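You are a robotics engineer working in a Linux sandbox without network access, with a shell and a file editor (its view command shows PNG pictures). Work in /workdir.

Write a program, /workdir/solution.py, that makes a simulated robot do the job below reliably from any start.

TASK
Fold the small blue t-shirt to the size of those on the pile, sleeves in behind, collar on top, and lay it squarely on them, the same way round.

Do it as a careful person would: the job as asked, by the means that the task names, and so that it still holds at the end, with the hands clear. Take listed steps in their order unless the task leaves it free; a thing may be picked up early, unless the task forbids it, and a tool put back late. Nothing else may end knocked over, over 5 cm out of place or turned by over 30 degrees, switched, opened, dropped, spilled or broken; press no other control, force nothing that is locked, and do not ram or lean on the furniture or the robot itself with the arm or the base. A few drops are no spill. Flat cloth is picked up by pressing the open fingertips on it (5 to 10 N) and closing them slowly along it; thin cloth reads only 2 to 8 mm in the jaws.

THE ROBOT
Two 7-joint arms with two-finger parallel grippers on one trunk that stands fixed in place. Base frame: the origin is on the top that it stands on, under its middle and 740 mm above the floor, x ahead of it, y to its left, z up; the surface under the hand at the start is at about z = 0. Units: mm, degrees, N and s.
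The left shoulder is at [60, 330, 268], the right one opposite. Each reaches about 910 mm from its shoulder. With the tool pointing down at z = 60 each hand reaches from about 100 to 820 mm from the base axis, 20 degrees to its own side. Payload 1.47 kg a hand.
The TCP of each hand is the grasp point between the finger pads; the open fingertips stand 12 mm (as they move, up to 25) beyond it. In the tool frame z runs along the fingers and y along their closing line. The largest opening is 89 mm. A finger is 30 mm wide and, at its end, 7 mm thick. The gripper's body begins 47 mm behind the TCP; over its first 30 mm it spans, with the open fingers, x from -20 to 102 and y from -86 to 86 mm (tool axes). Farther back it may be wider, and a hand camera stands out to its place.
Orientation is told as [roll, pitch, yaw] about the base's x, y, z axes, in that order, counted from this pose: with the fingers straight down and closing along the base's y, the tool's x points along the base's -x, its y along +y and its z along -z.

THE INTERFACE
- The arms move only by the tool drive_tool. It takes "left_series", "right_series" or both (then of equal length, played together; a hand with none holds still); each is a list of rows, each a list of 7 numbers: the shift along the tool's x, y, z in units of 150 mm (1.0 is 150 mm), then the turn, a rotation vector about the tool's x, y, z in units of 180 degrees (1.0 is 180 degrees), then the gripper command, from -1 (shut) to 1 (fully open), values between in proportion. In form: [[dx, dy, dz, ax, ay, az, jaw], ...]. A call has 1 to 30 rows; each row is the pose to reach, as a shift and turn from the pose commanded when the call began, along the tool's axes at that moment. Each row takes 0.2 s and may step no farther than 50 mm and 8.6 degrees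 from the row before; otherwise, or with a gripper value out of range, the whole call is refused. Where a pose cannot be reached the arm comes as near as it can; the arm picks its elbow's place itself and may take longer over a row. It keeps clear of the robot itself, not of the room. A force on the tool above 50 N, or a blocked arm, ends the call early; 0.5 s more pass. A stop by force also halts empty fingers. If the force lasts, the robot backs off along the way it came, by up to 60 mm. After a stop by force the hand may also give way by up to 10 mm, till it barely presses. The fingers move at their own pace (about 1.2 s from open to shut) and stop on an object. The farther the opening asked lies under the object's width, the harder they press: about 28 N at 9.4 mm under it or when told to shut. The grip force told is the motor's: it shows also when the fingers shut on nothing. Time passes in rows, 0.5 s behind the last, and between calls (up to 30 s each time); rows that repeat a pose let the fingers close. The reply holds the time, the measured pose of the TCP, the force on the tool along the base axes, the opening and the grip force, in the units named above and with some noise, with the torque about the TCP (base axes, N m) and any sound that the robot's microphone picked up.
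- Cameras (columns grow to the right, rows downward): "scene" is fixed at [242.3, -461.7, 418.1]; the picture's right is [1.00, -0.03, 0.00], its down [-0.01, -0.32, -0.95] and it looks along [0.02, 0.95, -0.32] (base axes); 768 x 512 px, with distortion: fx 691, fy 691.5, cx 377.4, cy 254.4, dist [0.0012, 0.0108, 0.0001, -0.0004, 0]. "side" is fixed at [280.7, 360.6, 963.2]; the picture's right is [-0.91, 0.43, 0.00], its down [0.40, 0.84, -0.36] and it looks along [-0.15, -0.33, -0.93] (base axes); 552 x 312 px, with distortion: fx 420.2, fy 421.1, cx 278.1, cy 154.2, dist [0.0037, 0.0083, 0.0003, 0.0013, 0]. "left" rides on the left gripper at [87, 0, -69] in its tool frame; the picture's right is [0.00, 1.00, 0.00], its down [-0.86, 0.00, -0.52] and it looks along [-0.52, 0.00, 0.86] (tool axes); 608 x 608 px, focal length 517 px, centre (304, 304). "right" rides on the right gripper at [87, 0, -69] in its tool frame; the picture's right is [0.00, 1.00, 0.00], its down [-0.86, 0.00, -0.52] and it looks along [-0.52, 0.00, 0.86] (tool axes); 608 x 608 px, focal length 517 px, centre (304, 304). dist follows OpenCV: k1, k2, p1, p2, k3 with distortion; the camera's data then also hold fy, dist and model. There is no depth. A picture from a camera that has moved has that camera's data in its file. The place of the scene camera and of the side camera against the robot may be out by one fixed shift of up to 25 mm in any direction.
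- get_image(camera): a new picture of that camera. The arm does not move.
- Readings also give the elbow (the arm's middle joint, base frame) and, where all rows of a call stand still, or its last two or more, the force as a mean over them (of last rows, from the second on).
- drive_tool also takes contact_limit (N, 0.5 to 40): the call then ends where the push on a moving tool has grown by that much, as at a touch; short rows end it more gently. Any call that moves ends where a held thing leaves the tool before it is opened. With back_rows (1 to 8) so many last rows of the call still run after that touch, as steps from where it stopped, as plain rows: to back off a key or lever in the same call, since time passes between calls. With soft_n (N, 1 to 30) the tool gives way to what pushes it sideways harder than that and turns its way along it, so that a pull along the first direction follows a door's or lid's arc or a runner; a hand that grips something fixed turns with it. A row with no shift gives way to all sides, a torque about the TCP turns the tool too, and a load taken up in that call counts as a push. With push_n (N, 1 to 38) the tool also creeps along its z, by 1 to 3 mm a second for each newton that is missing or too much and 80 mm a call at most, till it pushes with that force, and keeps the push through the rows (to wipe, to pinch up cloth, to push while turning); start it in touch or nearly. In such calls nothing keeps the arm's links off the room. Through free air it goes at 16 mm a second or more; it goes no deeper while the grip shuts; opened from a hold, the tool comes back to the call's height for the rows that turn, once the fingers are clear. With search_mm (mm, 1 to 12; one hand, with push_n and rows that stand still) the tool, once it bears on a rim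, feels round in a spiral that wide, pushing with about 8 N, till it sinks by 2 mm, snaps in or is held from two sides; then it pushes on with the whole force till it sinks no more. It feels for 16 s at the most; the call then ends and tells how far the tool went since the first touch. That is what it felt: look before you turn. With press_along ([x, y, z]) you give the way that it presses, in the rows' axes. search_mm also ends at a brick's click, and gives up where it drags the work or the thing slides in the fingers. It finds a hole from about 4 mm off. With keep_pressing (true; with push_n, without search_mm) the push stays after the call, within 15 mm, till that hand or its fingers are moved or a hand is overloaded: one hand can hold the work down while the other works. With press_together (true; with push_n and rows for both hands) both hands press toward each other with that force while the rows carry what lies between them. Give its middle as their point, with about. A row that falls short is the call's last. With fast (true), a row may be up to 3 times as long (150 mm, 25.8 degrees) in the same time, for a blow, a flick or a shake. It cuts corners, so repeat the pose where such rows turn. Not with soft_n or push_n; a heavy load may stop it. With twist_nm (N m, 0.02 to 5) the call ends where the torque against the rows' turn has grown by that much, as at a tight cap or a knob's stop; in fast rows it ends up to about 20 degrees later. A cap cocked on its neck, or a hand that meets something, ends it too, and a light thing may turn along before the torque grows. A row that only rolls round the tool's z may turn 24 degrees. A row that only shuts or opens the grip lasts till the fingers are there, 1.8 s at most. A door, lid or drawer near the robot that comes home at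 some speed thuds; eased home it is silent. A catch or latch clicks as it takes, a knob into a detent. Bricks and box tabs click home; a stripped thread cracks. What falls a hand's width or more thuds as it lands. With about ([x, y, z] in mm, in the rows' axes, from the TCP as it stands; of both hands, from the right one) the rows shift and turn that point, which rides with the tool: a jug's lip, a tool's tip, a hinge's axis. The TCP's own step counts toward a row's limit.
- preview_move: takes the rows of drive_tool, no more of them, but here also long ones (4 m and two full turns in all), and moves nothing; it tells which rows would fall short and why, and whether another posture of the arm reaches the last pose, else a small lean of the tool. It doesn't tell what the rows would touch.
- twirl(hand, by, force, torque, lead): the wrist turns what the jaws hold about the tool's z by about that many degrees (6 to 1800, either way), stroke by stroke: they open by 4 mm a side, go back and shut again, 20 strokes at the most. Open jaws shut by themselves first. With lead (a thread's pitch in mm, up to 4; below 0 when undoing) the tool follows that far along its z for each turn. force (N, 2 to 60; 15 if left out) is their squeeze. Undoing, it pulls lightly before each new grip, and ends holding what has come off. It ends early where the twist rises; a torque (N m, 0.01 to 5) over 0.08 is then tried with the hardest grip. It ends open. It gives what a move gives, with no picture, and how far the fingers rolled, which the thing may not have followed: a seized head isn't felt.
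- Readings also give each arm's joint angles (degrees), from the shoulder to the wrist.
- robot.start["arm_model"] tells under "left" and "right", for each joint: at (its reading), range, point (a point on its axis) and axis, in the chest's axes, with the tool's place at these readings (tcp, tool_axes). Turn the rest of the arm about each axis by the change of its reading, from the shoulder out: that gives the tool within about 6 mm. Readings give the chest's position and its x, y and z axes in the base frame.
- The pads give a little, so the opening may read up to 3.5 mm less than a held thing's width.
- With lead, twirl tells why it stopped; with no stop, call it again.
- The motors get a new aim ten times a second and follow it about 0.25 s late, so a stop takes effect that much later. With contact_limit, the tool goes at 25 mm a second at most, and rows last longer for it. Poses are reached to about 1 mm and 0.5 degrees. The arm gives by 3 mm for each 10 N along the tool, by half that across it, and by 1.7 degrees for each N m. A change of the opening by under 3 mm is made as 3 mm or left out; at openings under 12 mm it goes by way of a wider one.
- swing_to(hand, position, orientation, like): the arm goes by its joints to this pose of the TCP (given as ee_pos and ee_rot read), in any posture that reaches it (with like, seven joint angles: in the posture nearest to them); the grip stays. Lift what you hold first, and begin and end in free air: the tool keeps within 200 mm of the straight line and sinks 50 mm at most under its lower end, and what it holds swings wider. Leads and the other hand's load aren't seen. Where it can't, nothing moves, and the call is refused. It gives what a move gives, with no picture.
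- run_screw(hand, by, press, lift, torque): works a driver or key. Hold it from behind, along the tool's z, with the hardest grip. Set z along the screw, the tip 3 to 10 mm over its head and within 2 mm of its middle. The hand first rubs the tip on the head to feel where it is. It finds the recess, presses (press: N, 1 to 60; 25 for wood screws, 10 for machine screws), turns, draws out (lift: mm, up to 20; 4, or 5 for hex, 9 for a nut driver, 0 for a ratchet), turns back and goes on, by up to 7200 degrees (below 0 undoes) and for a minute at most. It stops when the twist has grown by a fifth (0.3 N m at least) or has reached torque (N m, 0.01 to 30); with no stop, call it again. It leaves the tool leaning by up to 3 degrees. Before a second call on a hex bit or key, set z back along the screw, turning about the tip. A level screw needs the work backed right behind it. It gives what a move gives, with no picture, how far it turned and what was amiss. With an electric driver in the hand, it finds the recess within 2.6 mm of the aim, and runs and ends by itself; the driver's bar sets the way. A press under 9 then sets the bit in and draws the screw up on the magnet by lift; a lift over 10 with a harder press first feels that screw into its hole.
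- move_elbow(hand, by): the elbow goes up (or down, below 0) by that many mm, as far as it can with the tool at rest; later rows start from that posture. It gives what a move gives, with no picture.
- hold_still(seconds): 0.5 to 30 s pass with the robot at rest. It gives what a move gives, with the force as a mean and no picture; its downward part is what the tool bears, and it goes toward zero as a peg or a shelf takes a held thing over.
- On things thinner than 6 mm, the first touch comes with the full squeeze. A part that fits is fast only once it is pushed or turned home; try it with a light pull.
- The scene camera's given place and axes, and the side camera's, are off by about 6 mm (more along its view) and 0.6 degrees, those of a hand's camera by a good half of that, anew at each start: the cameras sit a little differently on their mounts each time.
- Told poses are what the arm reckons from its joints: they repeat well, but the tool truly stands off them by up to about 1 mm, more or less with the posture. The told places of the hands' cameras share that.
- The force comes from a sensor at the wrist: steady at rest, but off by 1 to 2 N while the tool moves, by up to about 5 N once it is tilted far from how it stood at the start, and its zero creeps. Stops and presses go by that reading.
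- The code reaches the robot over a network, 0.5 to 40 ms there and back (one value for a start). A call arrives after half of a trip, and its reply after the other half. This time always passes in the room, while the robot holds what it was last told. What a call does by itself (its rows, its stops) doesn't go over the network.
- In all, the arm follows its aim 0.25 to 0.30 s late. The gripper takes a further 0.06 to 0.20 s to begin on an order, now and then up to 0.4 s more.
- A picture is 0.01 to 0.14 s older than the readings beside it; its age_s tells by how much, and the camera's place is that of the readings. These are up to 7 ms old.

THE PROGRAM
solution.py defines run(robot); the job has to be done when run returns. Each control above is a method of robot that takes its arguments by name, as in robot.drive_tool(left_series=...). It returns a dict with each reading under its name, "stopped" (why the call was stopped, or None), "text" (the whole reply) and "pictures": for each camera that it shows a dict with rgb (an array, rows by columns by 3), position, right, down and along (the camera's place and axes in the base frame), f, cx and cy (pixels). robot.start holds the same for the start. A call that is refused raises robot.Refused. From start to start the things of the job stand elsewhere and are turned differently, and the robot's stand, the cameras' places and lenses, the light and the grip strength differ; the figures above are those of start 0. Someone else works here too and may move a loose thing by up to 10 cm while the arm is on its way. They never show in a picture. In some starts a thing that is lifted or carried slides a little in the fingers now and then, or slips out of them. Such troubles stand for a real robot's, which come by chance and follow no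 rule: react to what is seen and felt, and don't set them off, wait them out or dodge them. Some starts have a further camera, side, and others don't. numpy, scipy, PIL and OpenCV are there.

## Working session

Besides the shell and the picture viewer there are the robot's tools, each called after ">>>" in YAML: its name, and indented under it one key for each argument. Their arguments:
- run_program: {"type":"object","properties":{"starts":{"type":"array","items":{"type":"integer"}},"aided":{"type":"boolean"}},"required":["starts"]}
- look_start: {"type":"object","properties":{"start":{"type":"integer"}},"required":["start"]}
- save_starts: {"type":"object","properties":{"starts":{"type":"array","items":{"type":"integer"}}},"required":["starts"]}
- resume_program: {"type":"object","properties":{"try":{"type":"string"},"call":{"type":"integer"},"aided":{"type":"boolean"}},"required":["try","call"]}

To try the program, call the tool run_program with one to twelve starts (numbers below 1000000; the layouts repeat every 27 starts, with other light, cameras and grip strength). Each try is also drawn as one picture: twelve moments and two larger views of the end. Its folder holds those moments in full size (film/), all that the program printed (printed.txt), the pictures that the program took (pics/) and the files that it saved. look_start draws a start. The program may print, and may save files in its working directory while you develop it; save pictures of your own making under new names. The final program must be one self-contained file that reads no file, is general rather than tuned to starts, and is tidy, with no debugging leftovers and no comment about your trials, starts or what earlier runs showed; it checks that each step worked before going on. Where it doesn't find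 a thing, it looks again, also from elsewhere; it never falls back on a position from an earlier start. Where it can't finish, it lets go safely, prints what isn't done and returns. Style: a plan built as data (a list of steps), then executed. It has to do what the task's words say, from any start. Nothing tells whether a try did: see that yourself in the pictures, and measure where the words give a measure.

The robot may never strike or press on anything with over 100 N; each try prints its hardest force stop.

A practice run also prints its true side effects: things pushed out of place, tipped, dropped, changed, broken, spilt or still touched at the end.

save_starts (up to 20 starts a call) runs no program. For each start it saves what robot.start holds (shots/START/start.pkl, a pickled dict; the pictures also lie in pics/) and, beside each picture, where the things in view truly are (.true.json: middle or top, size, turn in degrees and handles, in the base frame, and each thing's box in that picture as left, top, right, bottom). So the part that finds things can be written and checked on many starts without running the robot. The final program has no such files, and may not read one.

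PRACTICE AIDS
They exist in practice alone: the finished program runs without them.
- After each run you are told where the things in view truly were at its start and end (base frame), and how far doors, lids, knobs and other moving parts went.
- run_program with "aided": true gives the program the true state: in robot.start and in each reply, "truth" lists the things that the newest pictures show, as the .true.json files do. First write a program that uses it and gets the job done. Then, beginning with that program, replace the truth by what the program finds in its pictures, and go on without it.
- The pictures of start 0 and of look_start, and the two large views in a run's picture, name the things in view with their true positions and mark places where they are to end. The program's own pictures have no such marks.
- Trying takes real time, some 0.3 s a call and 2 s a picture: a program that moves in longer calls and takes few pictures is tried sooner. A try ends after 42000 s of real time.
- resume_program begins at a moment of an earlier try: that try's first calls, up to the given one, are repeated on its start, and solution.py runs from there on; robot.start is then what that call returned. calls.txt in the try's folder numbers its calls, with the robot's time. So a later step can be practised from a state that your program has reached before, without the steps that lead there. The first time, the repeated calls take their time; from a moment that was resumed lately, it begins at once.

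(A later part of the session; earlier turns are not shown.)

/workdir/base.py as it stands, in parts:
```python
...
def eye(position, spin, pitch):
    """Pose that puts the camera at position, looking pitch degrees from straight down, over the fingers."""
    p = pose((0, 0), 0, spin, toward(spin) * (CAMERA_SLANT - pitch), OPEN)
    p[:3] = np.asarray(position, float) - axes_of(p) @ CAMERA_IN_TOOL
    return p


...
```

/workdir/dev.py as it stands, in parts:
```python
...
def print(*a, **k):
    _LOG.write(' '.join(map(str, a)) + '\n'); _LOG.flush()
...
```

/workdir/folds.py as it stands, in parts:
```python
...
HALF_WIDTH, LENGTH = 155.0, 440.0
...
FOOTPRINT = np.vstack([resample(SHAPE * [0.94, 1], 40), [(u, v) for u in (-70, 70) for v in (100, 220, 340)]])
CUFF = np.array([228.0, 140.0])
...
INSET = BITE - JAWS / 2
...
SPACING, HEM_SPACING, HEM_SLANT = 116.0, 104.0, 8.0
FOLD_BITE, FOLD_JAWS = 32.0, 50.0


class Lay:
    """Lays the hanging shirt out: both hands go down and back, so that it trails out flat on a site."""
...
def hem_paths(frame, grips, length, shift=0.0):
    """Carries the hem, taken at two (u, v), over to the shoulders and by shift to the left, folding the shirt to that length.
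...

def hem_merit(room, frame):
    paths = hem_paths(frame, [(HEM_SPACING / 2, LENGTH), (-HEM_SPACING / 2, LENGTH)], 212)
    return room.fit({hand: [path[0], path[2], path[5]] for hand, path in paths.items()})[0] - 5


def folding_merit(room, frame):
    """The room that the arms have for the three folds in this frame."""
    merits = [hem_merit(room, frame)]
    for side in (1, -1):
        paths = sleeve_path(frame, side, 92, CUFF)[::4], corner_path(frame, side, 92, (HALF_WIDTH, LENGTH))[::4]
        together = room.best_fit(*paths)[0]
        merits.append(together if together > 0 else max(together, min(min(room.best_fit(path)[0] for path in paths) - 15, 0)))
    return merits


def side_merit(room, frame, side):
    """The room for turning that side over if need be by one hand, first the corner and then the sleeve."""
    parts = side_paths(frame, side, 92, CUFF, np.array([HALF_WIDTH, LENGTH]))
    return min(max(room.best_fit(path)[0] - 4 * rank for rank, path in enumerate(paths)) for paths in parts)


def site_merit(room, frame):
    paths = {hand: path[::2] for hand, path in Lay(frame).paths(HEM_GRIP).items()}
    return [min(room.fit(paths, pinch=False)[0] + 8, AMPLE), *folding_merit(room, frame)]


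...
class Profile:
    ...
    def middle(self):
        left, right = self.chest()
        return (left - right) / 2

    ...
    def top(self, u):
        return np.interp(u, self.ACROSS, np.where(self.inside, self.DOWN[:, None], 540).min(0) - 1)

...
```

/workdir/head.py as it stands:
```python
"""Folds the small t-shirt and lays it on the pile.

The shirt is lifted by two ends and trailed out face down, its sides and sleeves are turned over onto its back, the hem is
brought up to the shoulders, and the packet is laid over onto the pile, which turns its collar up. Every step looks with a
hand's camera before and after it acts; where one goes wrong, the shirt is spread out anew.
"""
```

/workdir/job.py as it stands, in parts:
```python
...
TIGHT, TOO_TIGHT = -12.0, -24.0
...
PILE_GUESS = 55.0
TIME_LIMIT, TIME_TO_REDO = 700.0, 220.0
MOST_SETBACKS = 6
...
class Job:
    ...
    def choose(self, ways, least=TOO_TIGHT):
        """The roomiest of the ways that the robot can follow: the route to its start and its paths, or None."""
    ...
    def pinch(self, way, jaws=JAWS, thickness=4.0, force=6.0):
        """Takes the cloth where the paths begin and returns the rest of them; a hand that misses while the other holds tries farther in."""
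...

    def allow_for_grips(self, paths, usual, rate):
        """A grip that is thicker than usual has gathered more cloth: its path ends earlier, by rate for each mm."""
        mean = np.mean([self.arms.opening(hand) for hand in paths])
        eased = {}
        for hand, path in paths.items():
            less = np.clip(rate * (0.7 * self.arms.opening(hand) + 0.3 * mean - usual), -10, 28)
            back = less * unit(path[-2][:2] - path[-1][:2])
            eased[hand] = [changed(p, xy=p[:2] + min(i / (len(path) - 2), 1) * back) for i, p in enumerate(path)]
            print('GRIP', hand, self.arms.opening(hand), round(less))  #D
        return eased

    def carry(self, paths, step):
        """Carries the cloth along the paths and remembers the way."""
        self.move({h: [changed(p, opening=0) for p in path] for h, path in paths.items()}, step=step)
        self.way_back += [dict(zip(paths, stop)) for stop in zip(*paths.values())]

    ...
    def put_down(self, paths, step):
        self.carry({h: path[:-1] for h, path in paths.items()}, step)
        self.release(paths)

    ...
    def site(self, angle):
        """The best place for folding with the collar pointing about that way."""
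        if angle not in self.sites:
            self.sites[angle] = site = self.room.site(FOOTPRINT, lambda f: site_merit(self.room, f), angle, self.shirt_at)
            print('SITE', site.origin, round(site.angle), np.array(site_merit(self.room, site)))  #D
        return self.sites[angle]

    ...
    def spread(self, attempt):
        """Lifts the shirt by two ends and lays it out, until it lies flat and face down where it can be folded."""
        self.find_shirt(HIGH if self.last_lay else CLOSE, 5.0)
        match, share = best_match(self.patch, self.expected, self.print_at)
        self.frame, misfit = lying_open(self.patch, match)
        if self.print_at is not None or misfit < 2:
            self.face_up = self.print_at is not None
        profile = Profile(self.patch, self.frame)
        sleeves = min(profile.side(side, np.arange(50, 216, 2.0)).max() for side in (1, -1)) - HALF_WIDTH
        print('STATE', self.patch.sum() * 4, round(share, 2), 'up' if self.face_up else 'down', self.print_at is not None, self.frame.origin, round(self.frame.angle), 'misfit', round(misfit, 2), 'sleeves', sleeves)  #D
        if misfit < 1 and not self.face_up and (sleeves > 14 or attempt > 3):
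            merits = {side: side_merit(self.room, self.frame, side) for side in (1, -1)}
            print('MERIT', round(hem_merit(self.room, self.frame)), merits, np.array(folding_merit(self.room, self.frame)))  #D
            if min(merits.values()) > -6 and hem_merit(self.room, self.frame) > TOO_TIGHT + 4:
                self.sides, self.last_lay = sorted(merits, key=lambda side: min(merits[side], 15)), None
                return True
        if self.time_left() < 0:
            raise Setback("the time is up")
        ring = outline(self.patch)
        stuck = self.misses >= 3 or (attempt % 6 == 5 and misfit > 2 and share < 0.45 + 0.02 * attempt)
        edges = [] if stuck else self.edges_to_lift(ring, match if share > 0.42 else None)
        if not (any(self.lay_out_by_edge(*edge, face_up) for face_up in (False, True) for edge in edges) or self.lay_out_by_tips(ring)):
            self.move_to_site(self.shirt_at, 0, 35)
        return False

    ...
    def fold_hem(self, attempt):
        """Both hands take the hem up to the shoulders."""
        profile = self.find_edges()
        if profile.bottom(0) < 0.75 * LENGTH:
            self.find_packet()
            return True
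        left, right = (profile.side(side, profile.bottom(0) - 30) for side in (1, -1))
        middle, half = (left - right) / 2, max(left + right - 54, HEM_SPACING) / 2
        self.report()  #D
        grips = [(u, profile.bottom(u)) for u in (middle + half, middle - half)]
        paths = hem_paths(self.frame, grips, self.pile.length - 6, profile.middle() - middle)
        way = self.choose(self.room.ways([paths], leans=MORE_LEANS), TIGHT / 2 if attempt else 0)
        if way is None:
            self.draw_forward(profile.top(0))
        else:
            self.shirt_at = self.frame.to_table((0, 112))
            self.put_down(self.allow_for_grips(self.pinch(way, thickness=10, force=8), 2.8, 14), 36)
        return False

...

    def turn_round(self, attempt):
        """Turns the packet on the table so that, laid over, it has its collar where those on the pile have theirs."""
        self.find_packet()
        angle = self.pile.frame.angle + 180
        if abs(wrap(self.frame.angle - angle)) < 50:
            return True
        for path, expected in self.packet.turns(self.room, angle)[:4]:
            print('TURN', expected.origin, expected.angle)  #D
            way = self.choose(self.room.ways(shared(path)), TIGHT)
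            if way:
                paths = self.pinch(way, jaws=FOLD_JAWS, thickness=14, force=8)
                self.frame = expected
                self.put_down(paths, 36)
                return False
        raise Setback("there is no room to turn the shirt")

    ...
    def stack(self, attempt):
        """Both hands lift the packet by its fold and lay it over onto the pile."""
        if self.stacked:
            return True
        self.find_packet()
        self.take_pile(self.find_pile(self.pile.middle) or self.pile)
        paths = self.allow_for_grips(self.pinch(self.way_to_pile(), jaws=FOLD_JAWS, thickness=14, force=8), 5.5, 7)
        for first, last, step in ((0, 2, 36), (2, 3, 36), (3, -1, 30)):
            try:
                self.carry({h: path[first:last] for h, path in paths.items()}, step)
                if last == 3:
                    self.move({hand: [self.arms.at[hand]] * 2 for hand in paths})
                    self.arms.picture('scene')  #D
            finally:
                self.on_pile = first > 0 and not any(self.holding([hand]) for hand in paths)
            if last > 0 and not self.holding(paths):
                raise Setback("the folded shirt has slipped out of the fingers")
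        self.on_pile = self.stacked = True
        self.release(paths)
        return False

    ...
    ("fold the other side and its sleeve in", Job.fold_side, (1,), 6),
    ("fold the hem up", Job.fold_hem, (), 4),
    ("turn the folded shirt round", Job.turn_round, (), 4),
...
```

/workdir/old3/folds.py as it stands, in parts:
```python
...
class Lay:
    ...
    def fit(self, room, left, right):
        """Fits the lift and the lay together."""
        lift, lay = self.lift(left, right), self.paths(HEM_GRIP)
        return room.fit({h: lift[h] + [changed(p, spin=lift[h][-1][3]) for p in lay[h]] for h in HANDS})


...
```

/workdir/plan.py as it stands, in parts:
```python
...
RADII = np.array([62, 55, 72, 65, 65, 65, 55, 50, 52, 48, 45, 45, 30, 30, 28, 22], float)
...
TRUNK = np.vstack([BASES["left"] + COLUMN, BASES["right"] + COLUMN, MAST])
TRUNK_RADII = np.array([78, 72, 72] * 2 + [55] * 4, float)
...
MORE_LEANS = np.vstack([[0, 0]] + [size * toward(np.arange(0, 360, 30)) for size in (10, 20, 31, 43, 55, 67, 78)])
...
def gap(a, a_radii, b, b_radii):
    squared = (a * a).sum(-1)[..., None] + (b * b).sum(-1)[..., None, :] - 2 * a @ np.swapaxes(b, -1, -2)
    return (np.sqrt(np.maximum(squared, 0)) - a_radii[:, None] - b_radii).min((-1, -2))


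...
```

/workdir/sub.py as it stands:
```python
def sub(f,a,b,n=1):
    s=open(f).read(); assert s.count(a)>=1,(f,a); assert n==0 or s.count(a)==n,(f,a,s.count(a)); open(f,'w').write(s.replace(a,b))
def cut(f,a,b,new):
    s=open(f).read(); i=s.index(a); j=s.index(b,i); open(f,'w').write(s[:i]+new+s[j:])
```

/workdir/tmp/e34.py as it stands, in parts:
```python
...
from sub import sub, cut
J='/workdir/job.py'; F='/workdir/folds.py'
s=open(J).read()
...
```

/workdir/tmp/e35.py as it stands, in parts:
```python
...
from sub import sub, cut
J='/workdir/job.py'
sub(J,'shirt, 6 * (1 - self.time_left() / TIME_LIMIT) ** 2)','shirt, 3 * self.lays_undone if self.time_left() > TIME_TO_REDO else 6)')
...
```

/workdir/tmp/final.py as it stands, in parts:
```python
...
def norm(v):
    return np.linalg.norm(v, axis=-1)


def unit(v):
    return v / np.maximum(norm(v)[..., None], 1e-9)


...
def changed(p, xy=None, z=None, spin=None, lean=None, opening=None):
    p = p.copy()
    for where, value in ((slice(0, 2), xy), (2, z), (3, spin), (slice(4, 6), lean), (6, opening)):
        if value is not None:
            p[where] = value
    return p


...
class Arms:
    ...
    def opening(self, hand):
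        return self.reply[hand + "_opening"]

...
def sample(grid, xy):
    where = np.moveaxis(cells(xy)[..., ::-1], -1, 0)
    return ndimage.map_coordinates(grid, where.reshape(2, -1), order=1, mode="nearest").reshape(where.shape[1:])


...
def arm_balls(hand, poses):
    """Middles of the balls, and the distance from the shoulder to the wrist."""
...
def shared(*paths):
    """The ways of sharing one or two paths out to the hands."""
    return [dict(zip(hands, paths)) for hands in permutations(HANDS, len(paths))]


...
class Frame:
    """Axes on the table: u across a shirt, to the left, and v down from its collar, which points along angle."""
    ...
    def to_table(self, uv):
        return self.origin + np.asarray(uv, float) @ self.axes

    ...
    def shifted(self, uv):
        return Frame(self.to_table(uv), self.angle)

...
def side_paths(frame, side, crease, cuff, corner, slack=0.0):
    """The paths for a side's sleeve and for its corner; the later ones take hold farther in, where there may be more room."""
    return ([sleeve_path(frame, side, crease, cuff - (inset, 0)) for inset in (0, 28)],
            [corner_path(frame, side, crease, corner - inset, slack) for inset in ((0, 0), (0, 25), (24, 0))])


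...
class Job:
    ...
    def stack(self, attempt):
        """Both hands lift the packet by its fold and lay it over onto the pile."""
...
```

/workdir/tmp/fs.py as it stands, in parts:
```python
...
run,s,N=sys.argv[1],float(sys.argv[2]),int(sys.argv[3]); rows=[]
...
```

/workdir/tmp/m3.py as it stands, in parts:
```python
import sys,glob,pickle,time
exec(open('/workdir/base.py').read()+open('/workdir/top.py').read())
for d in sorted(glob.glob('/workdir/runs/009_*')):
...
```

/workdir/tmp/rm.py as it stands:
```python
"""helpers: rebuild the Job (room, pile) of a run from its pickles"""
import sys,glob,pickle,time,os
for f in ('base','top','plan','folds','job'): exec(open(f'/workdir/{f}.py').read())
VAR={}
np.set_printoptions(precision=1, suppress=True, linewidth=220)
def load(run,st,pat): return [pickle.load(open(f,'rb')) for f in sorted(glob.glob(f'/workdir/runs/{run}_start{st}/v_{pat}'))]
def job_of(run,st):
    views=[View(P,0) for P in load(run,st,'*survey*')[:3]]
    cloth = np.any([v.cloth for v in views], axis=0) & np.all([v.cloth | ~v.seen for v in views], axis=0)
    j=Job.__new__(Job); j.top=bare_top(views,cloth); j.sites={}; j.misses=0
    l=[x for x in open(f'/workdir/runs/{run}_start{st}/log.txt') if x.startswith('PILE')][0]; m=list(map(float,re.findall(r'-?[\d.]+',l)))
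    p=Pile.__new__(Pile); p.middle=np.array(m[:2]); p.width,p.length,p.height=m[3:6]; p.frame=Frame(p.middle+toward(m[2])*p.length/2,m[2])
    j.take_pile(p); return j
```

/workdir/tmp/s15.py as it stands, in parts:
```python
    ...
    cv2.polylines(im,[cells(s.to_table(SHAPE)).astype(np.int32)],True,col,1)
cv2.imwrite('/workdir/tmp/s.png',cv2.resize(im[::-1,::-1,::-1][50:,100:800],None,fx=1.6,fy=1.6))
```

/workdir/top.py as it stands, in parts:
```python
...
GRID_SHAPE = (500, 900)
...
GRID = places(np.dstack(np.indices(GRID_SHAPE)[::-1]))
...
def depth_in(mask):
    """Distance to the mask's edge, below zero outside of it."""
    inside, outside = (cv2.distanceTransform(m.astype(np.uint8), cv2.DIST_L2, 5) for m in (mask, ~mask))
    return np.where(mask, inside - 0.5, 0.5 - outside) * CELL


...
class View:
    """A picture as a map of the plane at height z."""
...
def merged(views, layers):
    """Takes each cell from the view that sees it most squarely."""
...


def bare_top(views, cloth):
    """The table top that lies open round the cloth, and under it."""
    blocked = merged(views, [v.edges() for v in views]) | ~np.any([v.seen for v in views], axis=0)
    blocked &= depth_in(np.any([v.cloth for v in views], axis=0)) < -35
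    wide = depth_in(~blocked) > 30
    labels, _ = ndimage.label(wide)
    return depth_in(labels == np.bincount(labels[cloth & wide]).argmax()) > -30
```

```bash
cd /workdir && cat > tmp/e36.py <<'E'
import sys; sys.path.insert(0,'/workdir')
from sub import sub, cut
J='/workdir/job.py'; F='/workdir/folds.py'
cut(J,'    def allow_for_grips(','    def carry(','''    def allow_for_grips(self, paths, usual, rate, own=0.7):
        """A grip that is thicker than usual has gathered more cloth: its path ends earlier, by rate for each mm.

        Of a difference between the hands only the share own counts; fingers that point on ahead take up a little cloth too."""
        onward = {h: unit(path[-1][:2] - path[-2][:2]) for h, path in paths.items()}
        taken = {h: own * rate * self.arms.opening(h) + 0.19 * path[-2][4:6] @ onward[h] for h, path in paths.items()}
        common = np.mean([rate * (self.arms.opening(h) - usual) - taken[h] for h in paths])
        eased = {}
        for hand, path in paths.items():
            back = np.clip(common + taken[hand], -12, 28) * onward[hand]
            eased[hand] = [changed(p, xy=p[:2] - min(i / (len(path) - 2), 1) * back) for i, p in enumerate(path)]
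            print('GRIP', hand, self.arms.opening(hand), round(back @ onward[hand]))  #D
        return eased

''')
sub(J,'force=8), 5.5, 7)','force=8), 6.3, 9, own=0.25)')
cut(J,'''        paths = hem_paths(self.frame, grips, self.pile.length - 6''','    def turn_round(','''
        def ways(pull):
            paths = hem_paths(self.frame.shifted((0, -pull)), grips, self.pile.length - 6, profile.middle() - middle)
            return self.room.ways([paths], leans=MORE_LEANS)
        pull = max(PULLS, key=lambda pull: min(ways(pull)[0][0], 18) - PULLS[pull]) if attempt < 2 else 0
        print('PULL', pull, {pull: round(ways(pull)[0][0]) for pull in PULLS})  #D
        way = None if pull else self.choose(ways(0), TIGHT - 6)
        if way is None:
            self.draw_forward(profile.top(0), pull or 30)
        else:
            self.shirt_at = self.frame.to_table((0, 112))
            self.put_down(self.allow_for_grips(self.pinch(way, thickness=10, force=8), 2.8, 14), 36)
        return False

    def draw_forward(self, neck, pull):
        """Draws the shirt along by its collar, to make room at the hem."""
        path = self.frame.path([(0, neck + INSET + v, z) for v, z in ((0, 0), (-6, 12), (10 - pull, 10))], 90, brush=6)
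        self.put_down(self.pinch(self.choose(self.room.ways(shared(path), leans=MORE_LEANS))), 20)
        self.frame = self.frame.shifted((0, -pull))

''')
sub(J,'Job.fold_hem, (), 4)','Job.fold_hem, (), 5)')
sub(J,'if min(merits.values()) > -6 and hem_merit(self.room, self.frame) > TOO_TIGHT + 4:','if min(merits.values()) > -5 - attempt and hem_merit(self.room, self.frame) > TOO_TIGHT + 4:')
sub(J,'TIME_LIMIT, TIME_TO_REDO = 700.0, 220.0','TIME_LIMIT, TIME_TO_REDO = 850.0, 280.0')
cut(F,'def hem_merit(','def folding_merit(','''def hem_merit(room, frame):
    """The room for folding the hem up, if need be after the shirt has been drawn forward."""
    best = -np.inf
    for pull, price in PULLS.items():
        if best < 18 - price:
            paths = hem_paths(frame.shifted((0, -pull)), [(HEM_SPACING / 2, LENGTH), (-HEM_SPACING / 2, LENGTH)], 212)
            best = max(best, room.fit({hand: [path[0], path[2], path[5]] for hand, path in paths.items()})[0] - 5 - price)
    return best


''')
sub(F,'FOLD_BITE, FOLD_JAWS = 32.0, 50.0\n','FOLD_BITE, FOLD_JAWS = 32.0, 50.0\n# How far the shirt may be drawn forward before its hem is folded up, and how much room that has to gain.\nPULLS = {0: 0.0, 30: 8.0, 55: 8.5, 80: 9.0}\n')
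E
python3 tmp/e36.py && cat > tmp/s16.py <<'E'
exec(open('/workdir/tmp/rm.py').read())
def hm(R,f):
    out=[]
    for pull in PULLS:
        paths = hem_paths(f.shifted((0, -pull)), [(HEM_SPACING / 2, LENGTH), (-HEM_SPACING / 2, LENGTH)], 212)
        out.append(round(R.ways([paths],leans=MORE_LEANS)[0][0]))
    return out
for a in sys.argv[1:]:
    run,st,ang=a.split(':'); j=job_of(run,st); R=j.room
    t=time.time(); s=R.site(FOOTPRINT,lambda f:site_merit(R,f),int(ang),np.array([300,100.]))
    print(a,s.origin,round(s.angle),np.array(site_merit(R,s)),sample(R.free,s.to_table(FOOTPRINT)).min().round(),'cpu',round(time.time()-t),hm(R,s),[round(side_merit(R,s,k)) for k in (1,-1)],flush=True)
E
(python3 tmp/s16.py 022:150:0 021:135:0 022:148:0 > tmp/o1.txt &  python3 tmp/s16.py 022:150:180 022:151:0 022:158:0 022:147:0 > tmp/o2.txt; wait); cat tmp/o1.txt tmp/o2.txt
```

```text
022:150:0 [485.4 202.7] 21 [ 11.9 -13.2  -2.5  -9.9] 8.0 cpu 90 [-11, -11, -13, -59] [14, -11]
021:135:0 [544.7  52.1] -51 [10.4  6.5  0.   0. ] -10.0 cpu 87 [13, 10, 7, 3] [21, 11]
022:148:0 [657.2 191.3] -17 [12.   8.9  0.  12.5] 54.0 cpu 83 [15, 15, 12, 4] [18, 21]
022:150:180 [ 82.3 146.4] 160 [ 23.  -12.3  -8.1  18.2] 7.0 cpu 85 [-6, -1, -12, -40] [6, 24]
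022:151:0 [614.9 184.2] 14 [12.2  7.5 20.3 10.9] 7.0 cpu 82 [13, 15, 17, 17] [21, 15]
022:158:0 [518.  258.8] 35 [ 6.3  3.2 17.5 10. ] 4.0 cpu 84 [8, -6, -3, -1] [20, 16]
022:147:0 [620.4 -31.5] -3 [15.8 16.4 25.  25. ] 44.0 cpu 6 [22, 18, 10, 0] [25, 25]
```

```bash
cd /workdir && cat > tmp/s17.py <<'E'
exec(open('/workdir/tmp/rm.py').read())
j=job_of('022',150); R=j.room
def parts(hand,poses):
    balls, span = arm_balls(hand, poses)
    lower, radii = balls[..., 8:, :], RADII[8:]
    xy, z = lower[..., :2], lower[..., 2]
    things = [np.maximum(sample(R.free, xy) + 8, z - 55), np.maximum(sample(R.clear_of_tall, xy), z - 220), R.wall - 10 - lower[..., 0], np.maximum(sample(R.off_pile, xy), z - R.pile_height) - 6]
    return np.array([636 - span, 0.4 * (span - 140), *[3*(t-radii).min(-1) for t in things], 3 * (z - radii - 15)[..., :-1].min(-1), gap(lower, radii, TRUNK, TRUNK_RADII)]).T,balls
def show(name,spare,paths):
    print(name,round(spare)); B={}
    for h,p in paths.items():
        q,B[h]=parts(h,np.array(p))
        for a,b in zip(p,q): print('   ',h[0],np.round(a[:6]).astype(int).tolist(),dict((k,int(x)) for k,x in zip('reach near free tall wall pile table trunk'.split(),b) if x<22))
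    if len(B)==2: print('    gap',gap(B['left'],RADII,B['right'],RADII))
for f in (Frame((485,203),21),Frame((510,222),25),Frame((82,146),160)):
    print('FRAME',f.origin,f.angle)
    show('hem',*R.ways([hem_paths(f,[(HEM_SPACING / 2, LENGTH), (-HEM_SPACING / 2, LENGTH)], 212)],leans=MORE_LEANS)[0])
    if f.angle==25: continue
    for side in (1,-1):
        sl,co=side_paths(f,side,92,CUFF,np.array([HALF_WIDTH,LENGTH]))
        print('side',side,'together',round(R.ways(shared(sl[0],co[0]))[0][0]),'sleeve',[round(R.ways(shared(p))[0][0]) for p in sl],'corner',[round(R.ways(shared(p))[0][0]) for p in co])
        if side==-1: show('together',*R.ways(shared(sl[0],co[0]))[0])
E
python3 tmp/s17.py
```

```text
FRAME [485. 203.] 21.0
hem -12
    l [61, 98, 25, -69, 2, -5] {'near': -1, 'trunk': 9}
    l [136, 131, 86, -69, -55, -41] {}
    l [229, 165, 172, -69, -6, -12] {}
    l [333, 204, 152, -69, 3, -7] {}
    l [438, 253, 53, -69, 13, -25] {}
    l [475, 259, 50, -69, 3, -7] {}
    r [102, -7, 27, -69, -6, 16] {'near': 20, 'free': -1, 'trunk': 0}
    r [156, 18, 94, -69, -3, 7] {}
    r [265, 51, 174, -69, -3, 27] {}
    r [377, 94, 154, -69, -13, 25] {}
    r [481, 142, 50, -69, -3, 7] {}
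    r [509, 145, 59, -69, 13, 34] {}
    gap [-1.2 33.3 27.2 23.7 24.1 23.2]
side 1 together -3 sleeve [-3, 18] corner [6, -6, 22]
side -1 together -25 sleeve [25, 25] corner [-25, -31, -3]
together -25
    l [433, -53, 24, 21, 0, 0] {}
    l [425, -31, 56, 21, 0, 0] {}
    l [402, 29, 117, 21, 0, 0] {}
    l [378, 92, 106, 21, 0, 0] {}
    l [353, 156, 40, 21, 0, 0] {}
    l [340, 189, 40, 21, 0, 0] {}
    r [139, -88, 27, 21, 16, 6] {'near': 0, 'free': -1, 'pile': 5, 'trunk': 16}
    r [150, -55, 47, 21, -30, -30] {}
    r [139, -39, 71, 21, -19, -19] {}
    r [119, -16, 62, 21, 0, 0] {}
    r [113, 6, 43, 21, -9, 9] {}
    r [102, 43, 42, 21, -13, 0] {}
    gap [171.6  21.9  51.4 138.8 132.6 113.8]
FRAME [510. 222.] 25.0
hem -18
    l [93, 91, 27, -65, 6, -12] {'near': -10, 'trunk': -10}
    l [144, 107, 94, -65, 13, 10] {}
    l [254, 163, 171, -65, 3, -7] {}
    l [359, 213, 152, -65, 3, -7] {}
    l [464, 266, 53, -65, 3, -17] {}
    l [497, 281, 53, -65, 3, -17] {}
    r [140, -10, 25, -65, -2, 4] {'free': 0, 'pile': -12}
    r [209, 7, 96, -65, -41, 29] {}
    r [304, 56, 174, -65, -13, 25] {}
    r [409, 105, 154, -65, -13, 25] {}
    r [507, 154, 57, -65, 7, 25] {}
    r [529, 169, 59, -65, 34, 29] {}
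    gap [-13.4  25.8  23.8  23.8  32.2  27.1]
FRAME [ 82. 146.] 160.0
hem -4
    l [507, 48, 25, 70, -1, -2] {'wall': 7}
    l [452, 70, 94, 70, -3, -8] {}
    l [343, 110, 171, 70, -3, -8] {}
    l [234, 150, 152, 70, -3, -8] {}
    l [140, 189, 60, 70, -46, -8] {}
    l [108, 191, 56, 70, -50, 20] {}
    r [467, -61, 28, 70, 9, 25] {'tall': 7}
    r [410, -41, 96, 70, 13, 25] {}
    r [301, -1, 174, 70, 13, 25] {}
    r [192, 39, 154, 70, 13, 25] {}
    r [94, 81, 56, 70, -15, 18] {'trunk': 20}
    r [47, 109, 57, 70, 18, -19] {}
    gap [ 8.9 23.9 23.9 23.9 24.4 24.4]
side 1 together -12 sleeve [-3, 15] corner [-6, -40, 15]
side -1 together 19 sleeve [25, 25] corner [24, 25, 25]
together 19
    l [293, 304, 26, -20, -9, 3] {}
    l [285, 279, 60, -20, -9, 9] {}
    l [259, 218, 119, -20, 0, 13] {}
    l [236, 154, 108, -20, 0, 13] {}
    l [213, 95, 40, -20, 0, 0] {}
    l [200, 61, 40, -20, 0, 0] {}
    r [526, 142, 25, 160, 2, -1] {}
    r [520, 122, 42, 160, 0, 0] {}
    r [513, 102, 66, 160, 0, 0] {}
    r [502, 72, 62, 160, 0, 0] {}
    r [492, 46, 38, 160, 0, 0] {}
    r [480, 12, 38, 160, 0, 0] {}
    gap [68.  62.6 65.4 66.3 73.6 73.6]
```

```bash
cd /workdir && python3 - <<'E'
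import sys; sys.path.insert(0,'/workdir')
from sub import sub, cut
sub('/workdir/top.py','''    """The table top that lies open round the cloth, and under it."""''','''    """The table top that lies open round the cloth, and under it; thin lines on it are grain or the edges of shadows."""''')
sub('/workdir/top.py','''    return depth_in(labels == np.bincount(labels[cloth & wide]).argmax()) > -30''','''    return depth_in(depth_in(labels == np.bincount(labels[cloth & wide]).argmax()) > -38) > 8''')
E
cat > tmp/maps.py <<'E'
exec(open('/workdir/tmp/rm.py').read())
ims=[]
for a in sys.argv[1:]:
    run,st=a.split(':'); views=[View(P,0) for P in load(run,st,'*survey*')[:3]]
    j=job_of(run,st); R=j.room
    im=np.stack([merged(views,[np.ones(GRID_SHAPE,bool)]*3)]*3,-1)*np.choose(np.argmin([np.where(v.seen, norm(GRID - v.eye[:2]), 1e6) for v in views],0)[...,None],[v.rgb for v in views]); im=im.astype(np.uint8).copy()
    cv2.drawContours(im,cv2.findContours(j.top.astype(np.uint8),cv2.RETR_LIST,cv2.CHAIN_APPROX_NONE)[0],-1,(255,0,0),2)
    im=np.ascontiguousarray(im[::-1,::-1][30:,60:860]); cv2.putText(im,a,(5,20),0,0.7,(255,255,0),2); ims.append(cv2.resize(im,None,fx=0.75,fy=0.75,interpolation=cv2.INTER_AREA))
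while len(ims)%3: ims.append(ims[0]*0)
cv2.imwrite('/workdir/tmp/s.png',np.vstack([np.hstack(ims[i:i+3]) for i in range(0,len(ims),3)])[...,::-1])
E
rm -f tmp/s.png; python3 tmp/maps.py 022:150 020:123 021:135 022:148 022:151 022:158 022:147 022:154 022:157
```

```text
(no output)
```

View /workdir/tmp/s.png

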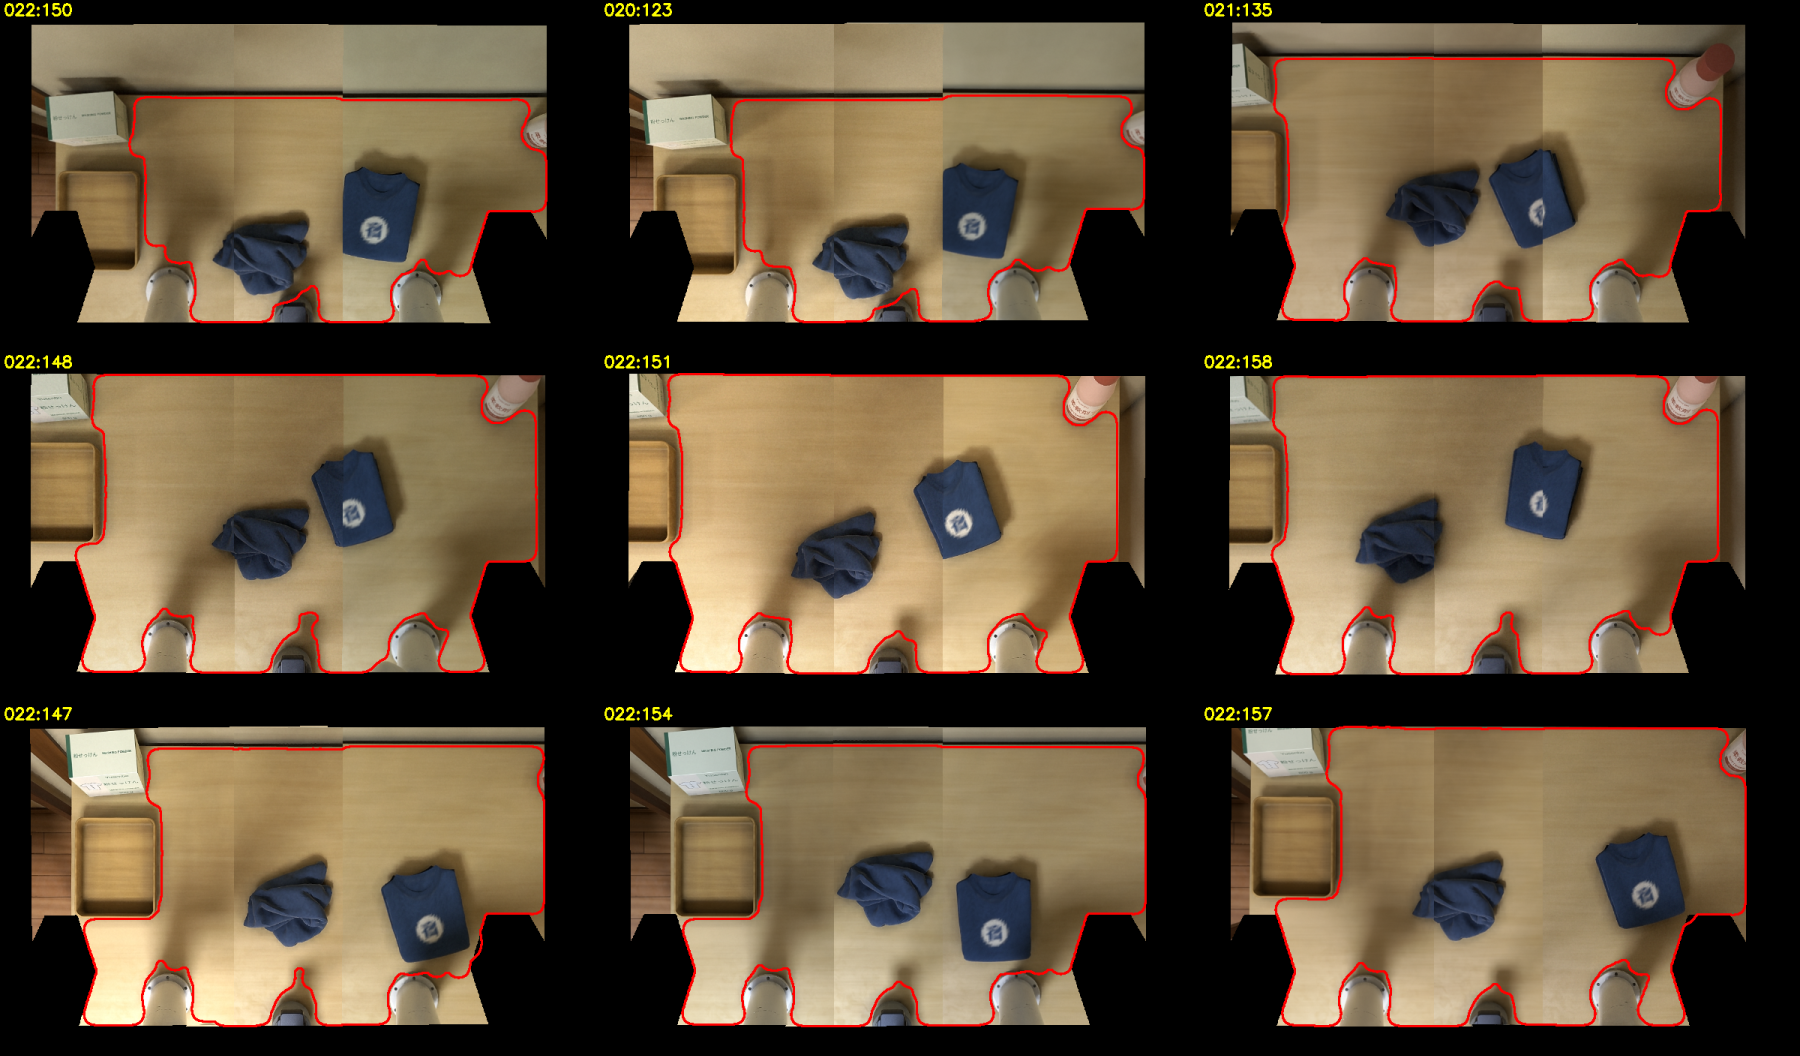

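```bash
cd /workdir && cp top.py tmp/top_a.py && python3 - <<'E'
import sys; sys.path.insert(0,'/workdir')
from sub import sub, cut
sub('/workdir/top.py','''thin lines on it are grain or the edges of shadows."""''','''thin marks on it are grain or shadows, broadest next to the trunk."""''')
sub('/workdir/top.py','''    return depth_in(depth_in(labels == np.bincount(labels[cloth & wide]).argmax()) > -38) > 8''','''    depth = depth_in(labels == np.bincount(labels[cloth & wide]).argmax())
    return (depth_in(depth > -38) > 8) | ((depth_in(depth > -58) > 28) & (norm(GRID) < 220))''')
E
(python3 tmp/s16.py 022:150:0 021:135:0 022:148:0 > tmp/o1.txt &  python3 tmp/s16.py 020:123:0 022:151:0 022:158:0 022:147:0 > tmp/o2.txt; wait); cat tmp/o1.txt tmp/o2.txt; python3 tmp/s17.py | grep -v '^    [lr]'
```

```text
022:150:0 [494.8 149.9] 16 [16.1 -9.  12.4  3.5] 23.0 cpu 84 [-4, -15, -23, -83] [14, 14]
021:135:0 [547.  54.] -51 [6.7 6.5 0.  0. ] -9.0 cpu 83 [13, 10, 4, 3] [21, 11]
022:148:0 [648.1 190.1] -17 [12.   8.9  0.  12.5] 54.0 cpu 81 [15, 15, 12, 7] [18, 21]
020:123:0 [498.7 148.1] 16 [20.7 -9.  13.9  5.1] 19.0 cpu 82 [-4, -14, -24, -86] [16, 16]
022:151:0 [614.9 184.2] 14 [12.2  7.5 20.3 10.9] 7.0 cpu 81 [13, 15, 17, 17] [21, 15]
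022:158:0 [652.7 242.1] -11 [ 4.9  8.8  0.  19.9] 65.0 cpu 83 [14, 13, 11, 4] [18, 25]
022:147:0 [613.2 -39. ] -4 [15.8 17.5 25.  25. ] 37.0 cpu 5 [22, 20, 12, 4] [25, 25]
FRAME [485. 203.] 21.0
hem -12
    gap [-1.2 33.3 27.2 23.7 24.1 23.2]
side 1 together -3 sleeve [-3, 18] corner [6, -6, 22]
side -1 together -9 sleeve [25, 25] corner [-3, -41, 11]
together -9
    gap [171.6 155.8 142.6 138.8 132.6 113.8]
FRAME [510. 222.] 25.0
hem -18
    gap [-13.4  25.8  23.8  23.8  32.2  27.1]
FRAME [ 82. 146.] 160.0
hem -3
    gap [15.8 23.9 23.9 23.9 24.4 24.4]
side 1 together 1 sleeve [12, 15] corner [7, -40, 15]
side -1 together 19 sleeve [25, 25] corner [24, 25, 25]
together 19
    gap [68.  62.6 65.4 66.3 73.6 73.6]
```

```bash
cd /workdir && cat tmp/fs.py | head -30; rm -f tmp/s.png; python3 tmp/fs.py 022 0.42 8 148 150 157 158 158:1 152; python3 -c "
from PIL import Image; print(Image.open('tmp/s.png').size)"
```

```text
"""fs.py RUN scale N starts[:k]...: the fold stages (from the spread state accepted k-th), in the shirt's frame"""
import sys,glob,pickle; sys.path.insert(0,'/workdir')
from stg import *
run,s,N=sys.argv[1],float(sys.argv[2]),int(sys.argv[3]); rows=[]
for a in sys.argv[4:]:
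    st,k=(a.split(':')+['0'])[:2]; d=f'/workdir/runs/{run}_start{st}/'; L=open(d+'log.txt').read().split('\n')
    i0=[i for i,l in enumerate(L) if l.startswith('STEP draw the sleeves')][int(k)]
    last=[l for l in L[:i0] if ' pic find_shirt' in l][-1]; seq=[]; step=''
    for l in L[i0:]:
        if l.startswith('STEP'): step=l[5:]
        if l.startswith(('SETBACK','STEP lay the')) and len(seq)>2: break
        if ' pic find_shirt' in l: last=l
        if l.startswith('FRAME') and (not seq or seq[-1][0]!=last):
            m=list(map(float,re.findall(r'-?[\d.]+',l)[:3])); seq.append((last,m))
    ims=[]
    for l,m in seq[-N:] if len(seq)>N else seq:
        P=pickle.load(open(glob.glob(d+'v_%03d_*'%int(l.split()[0][1:]))[0],'rb'))
        im=crop(P,np.array(m[:2])-toward(m[2])*220,(250,245),s,6,m[2]); W=im.shape[1]
        for u in(-90,0,90): cv2.line(im,(int(W/2+u*s),0),(int(W/2+u*s),int(20*s)),(255,0,0),1)
        cv2.putText(im,f"{st} {l.split()[0]}",(4,14),0,0.5,(255,0,0),1); ims.append(im)
    ims+=[ims[0]*0]*(N-len(ims)); rows.append(np.hstack(ims))
cv2.imwrite('/workdir/tmp/s.png',np.vstack(rows)[...,::-1])
(1640, 1260)
```

View /workdir/tmp/s.png

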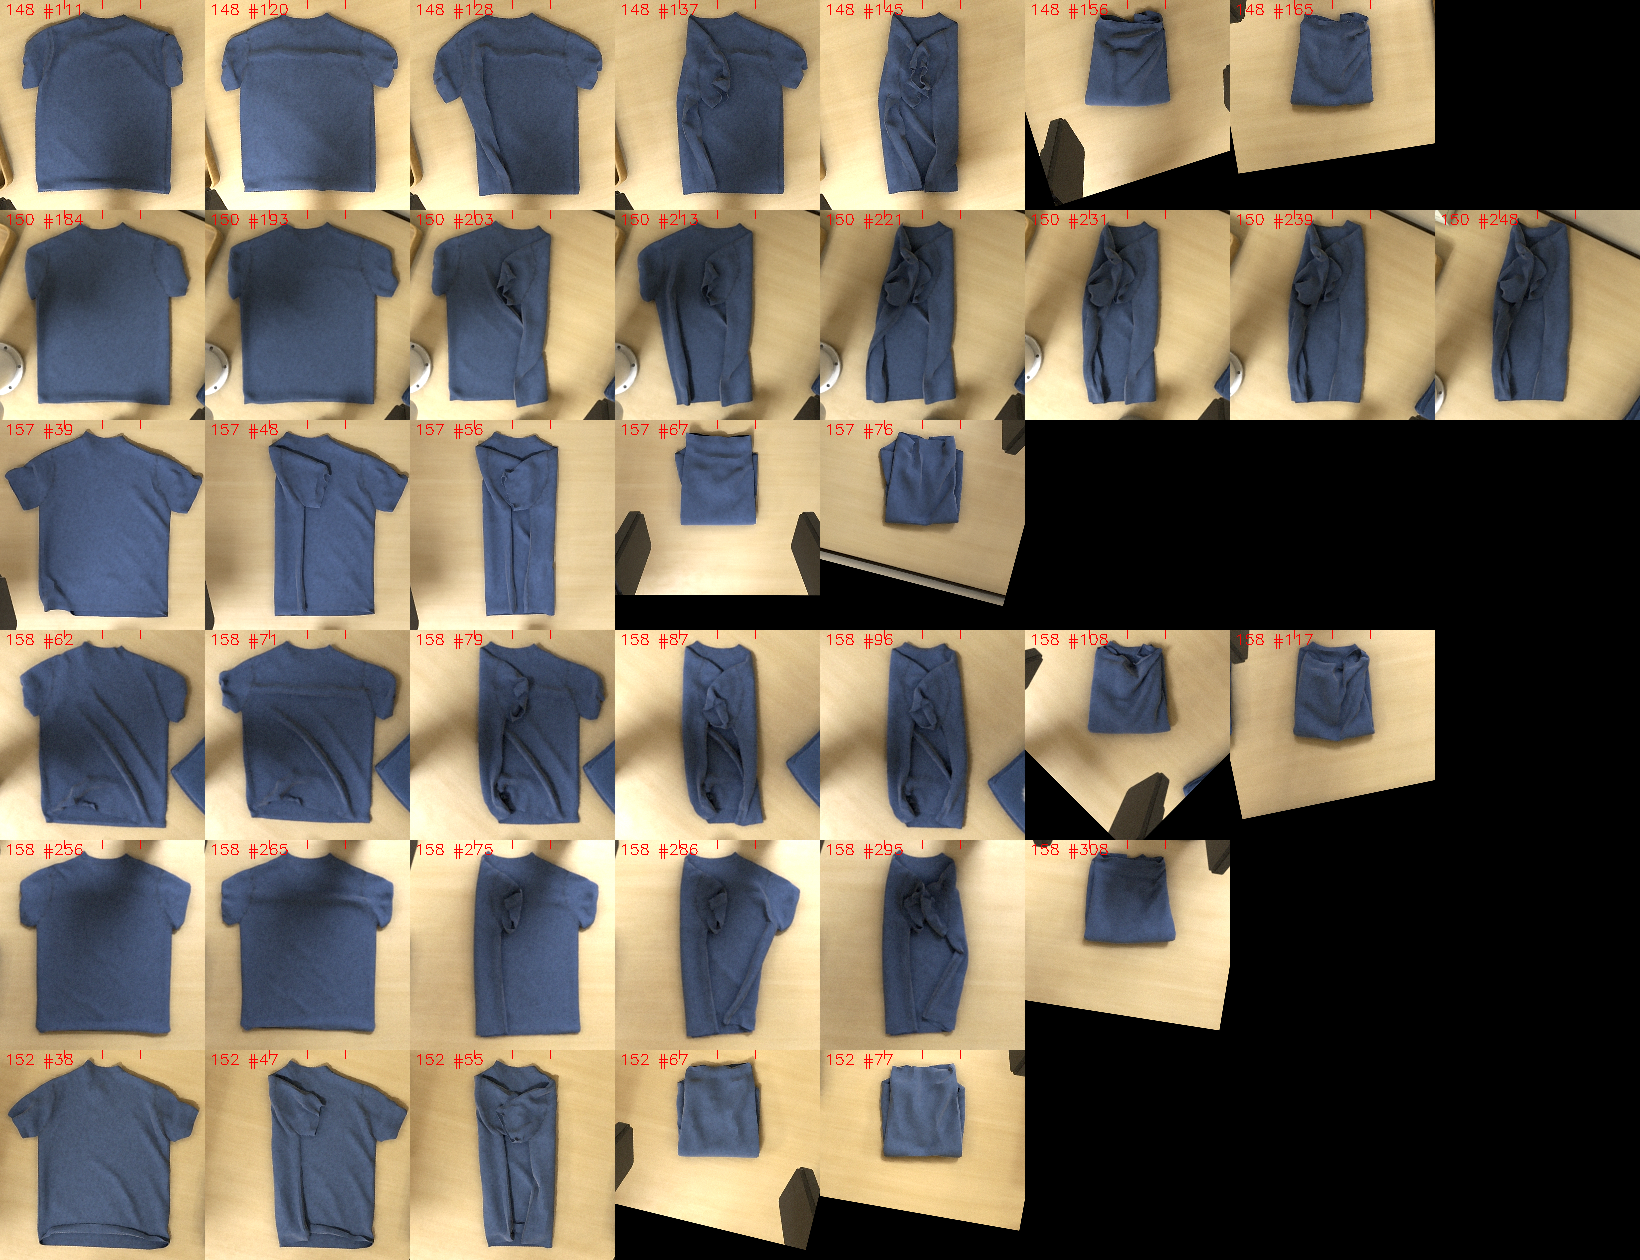

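```bash
cd /workdir && cat mk.sh final.sh && wc -l head.py base.py top.py plan.py folds.py job.py var.py && ls runs | tail -5
```

```text
#!/bin/bash
cat "$@" dev.py > solution.py
#!/bin/bash
# builds the plain program
cat head.py base.py top.py plan.py folds.py job.py | grep -v '#D$' > "${1:-solution.py}"
python3 -m py_compile "${1:-solution.py}" && grep -n 'VAR\|traceback\|report\|print(' "${1:-solution.py}"
    7 head.py
  244 base.py
  128 top.py
  199 plan.py
  350 folds.py
  660 job.py
    1 var.py
 1589 total
022_start154
022_start155
022_start156
022_start157
022_start158
```

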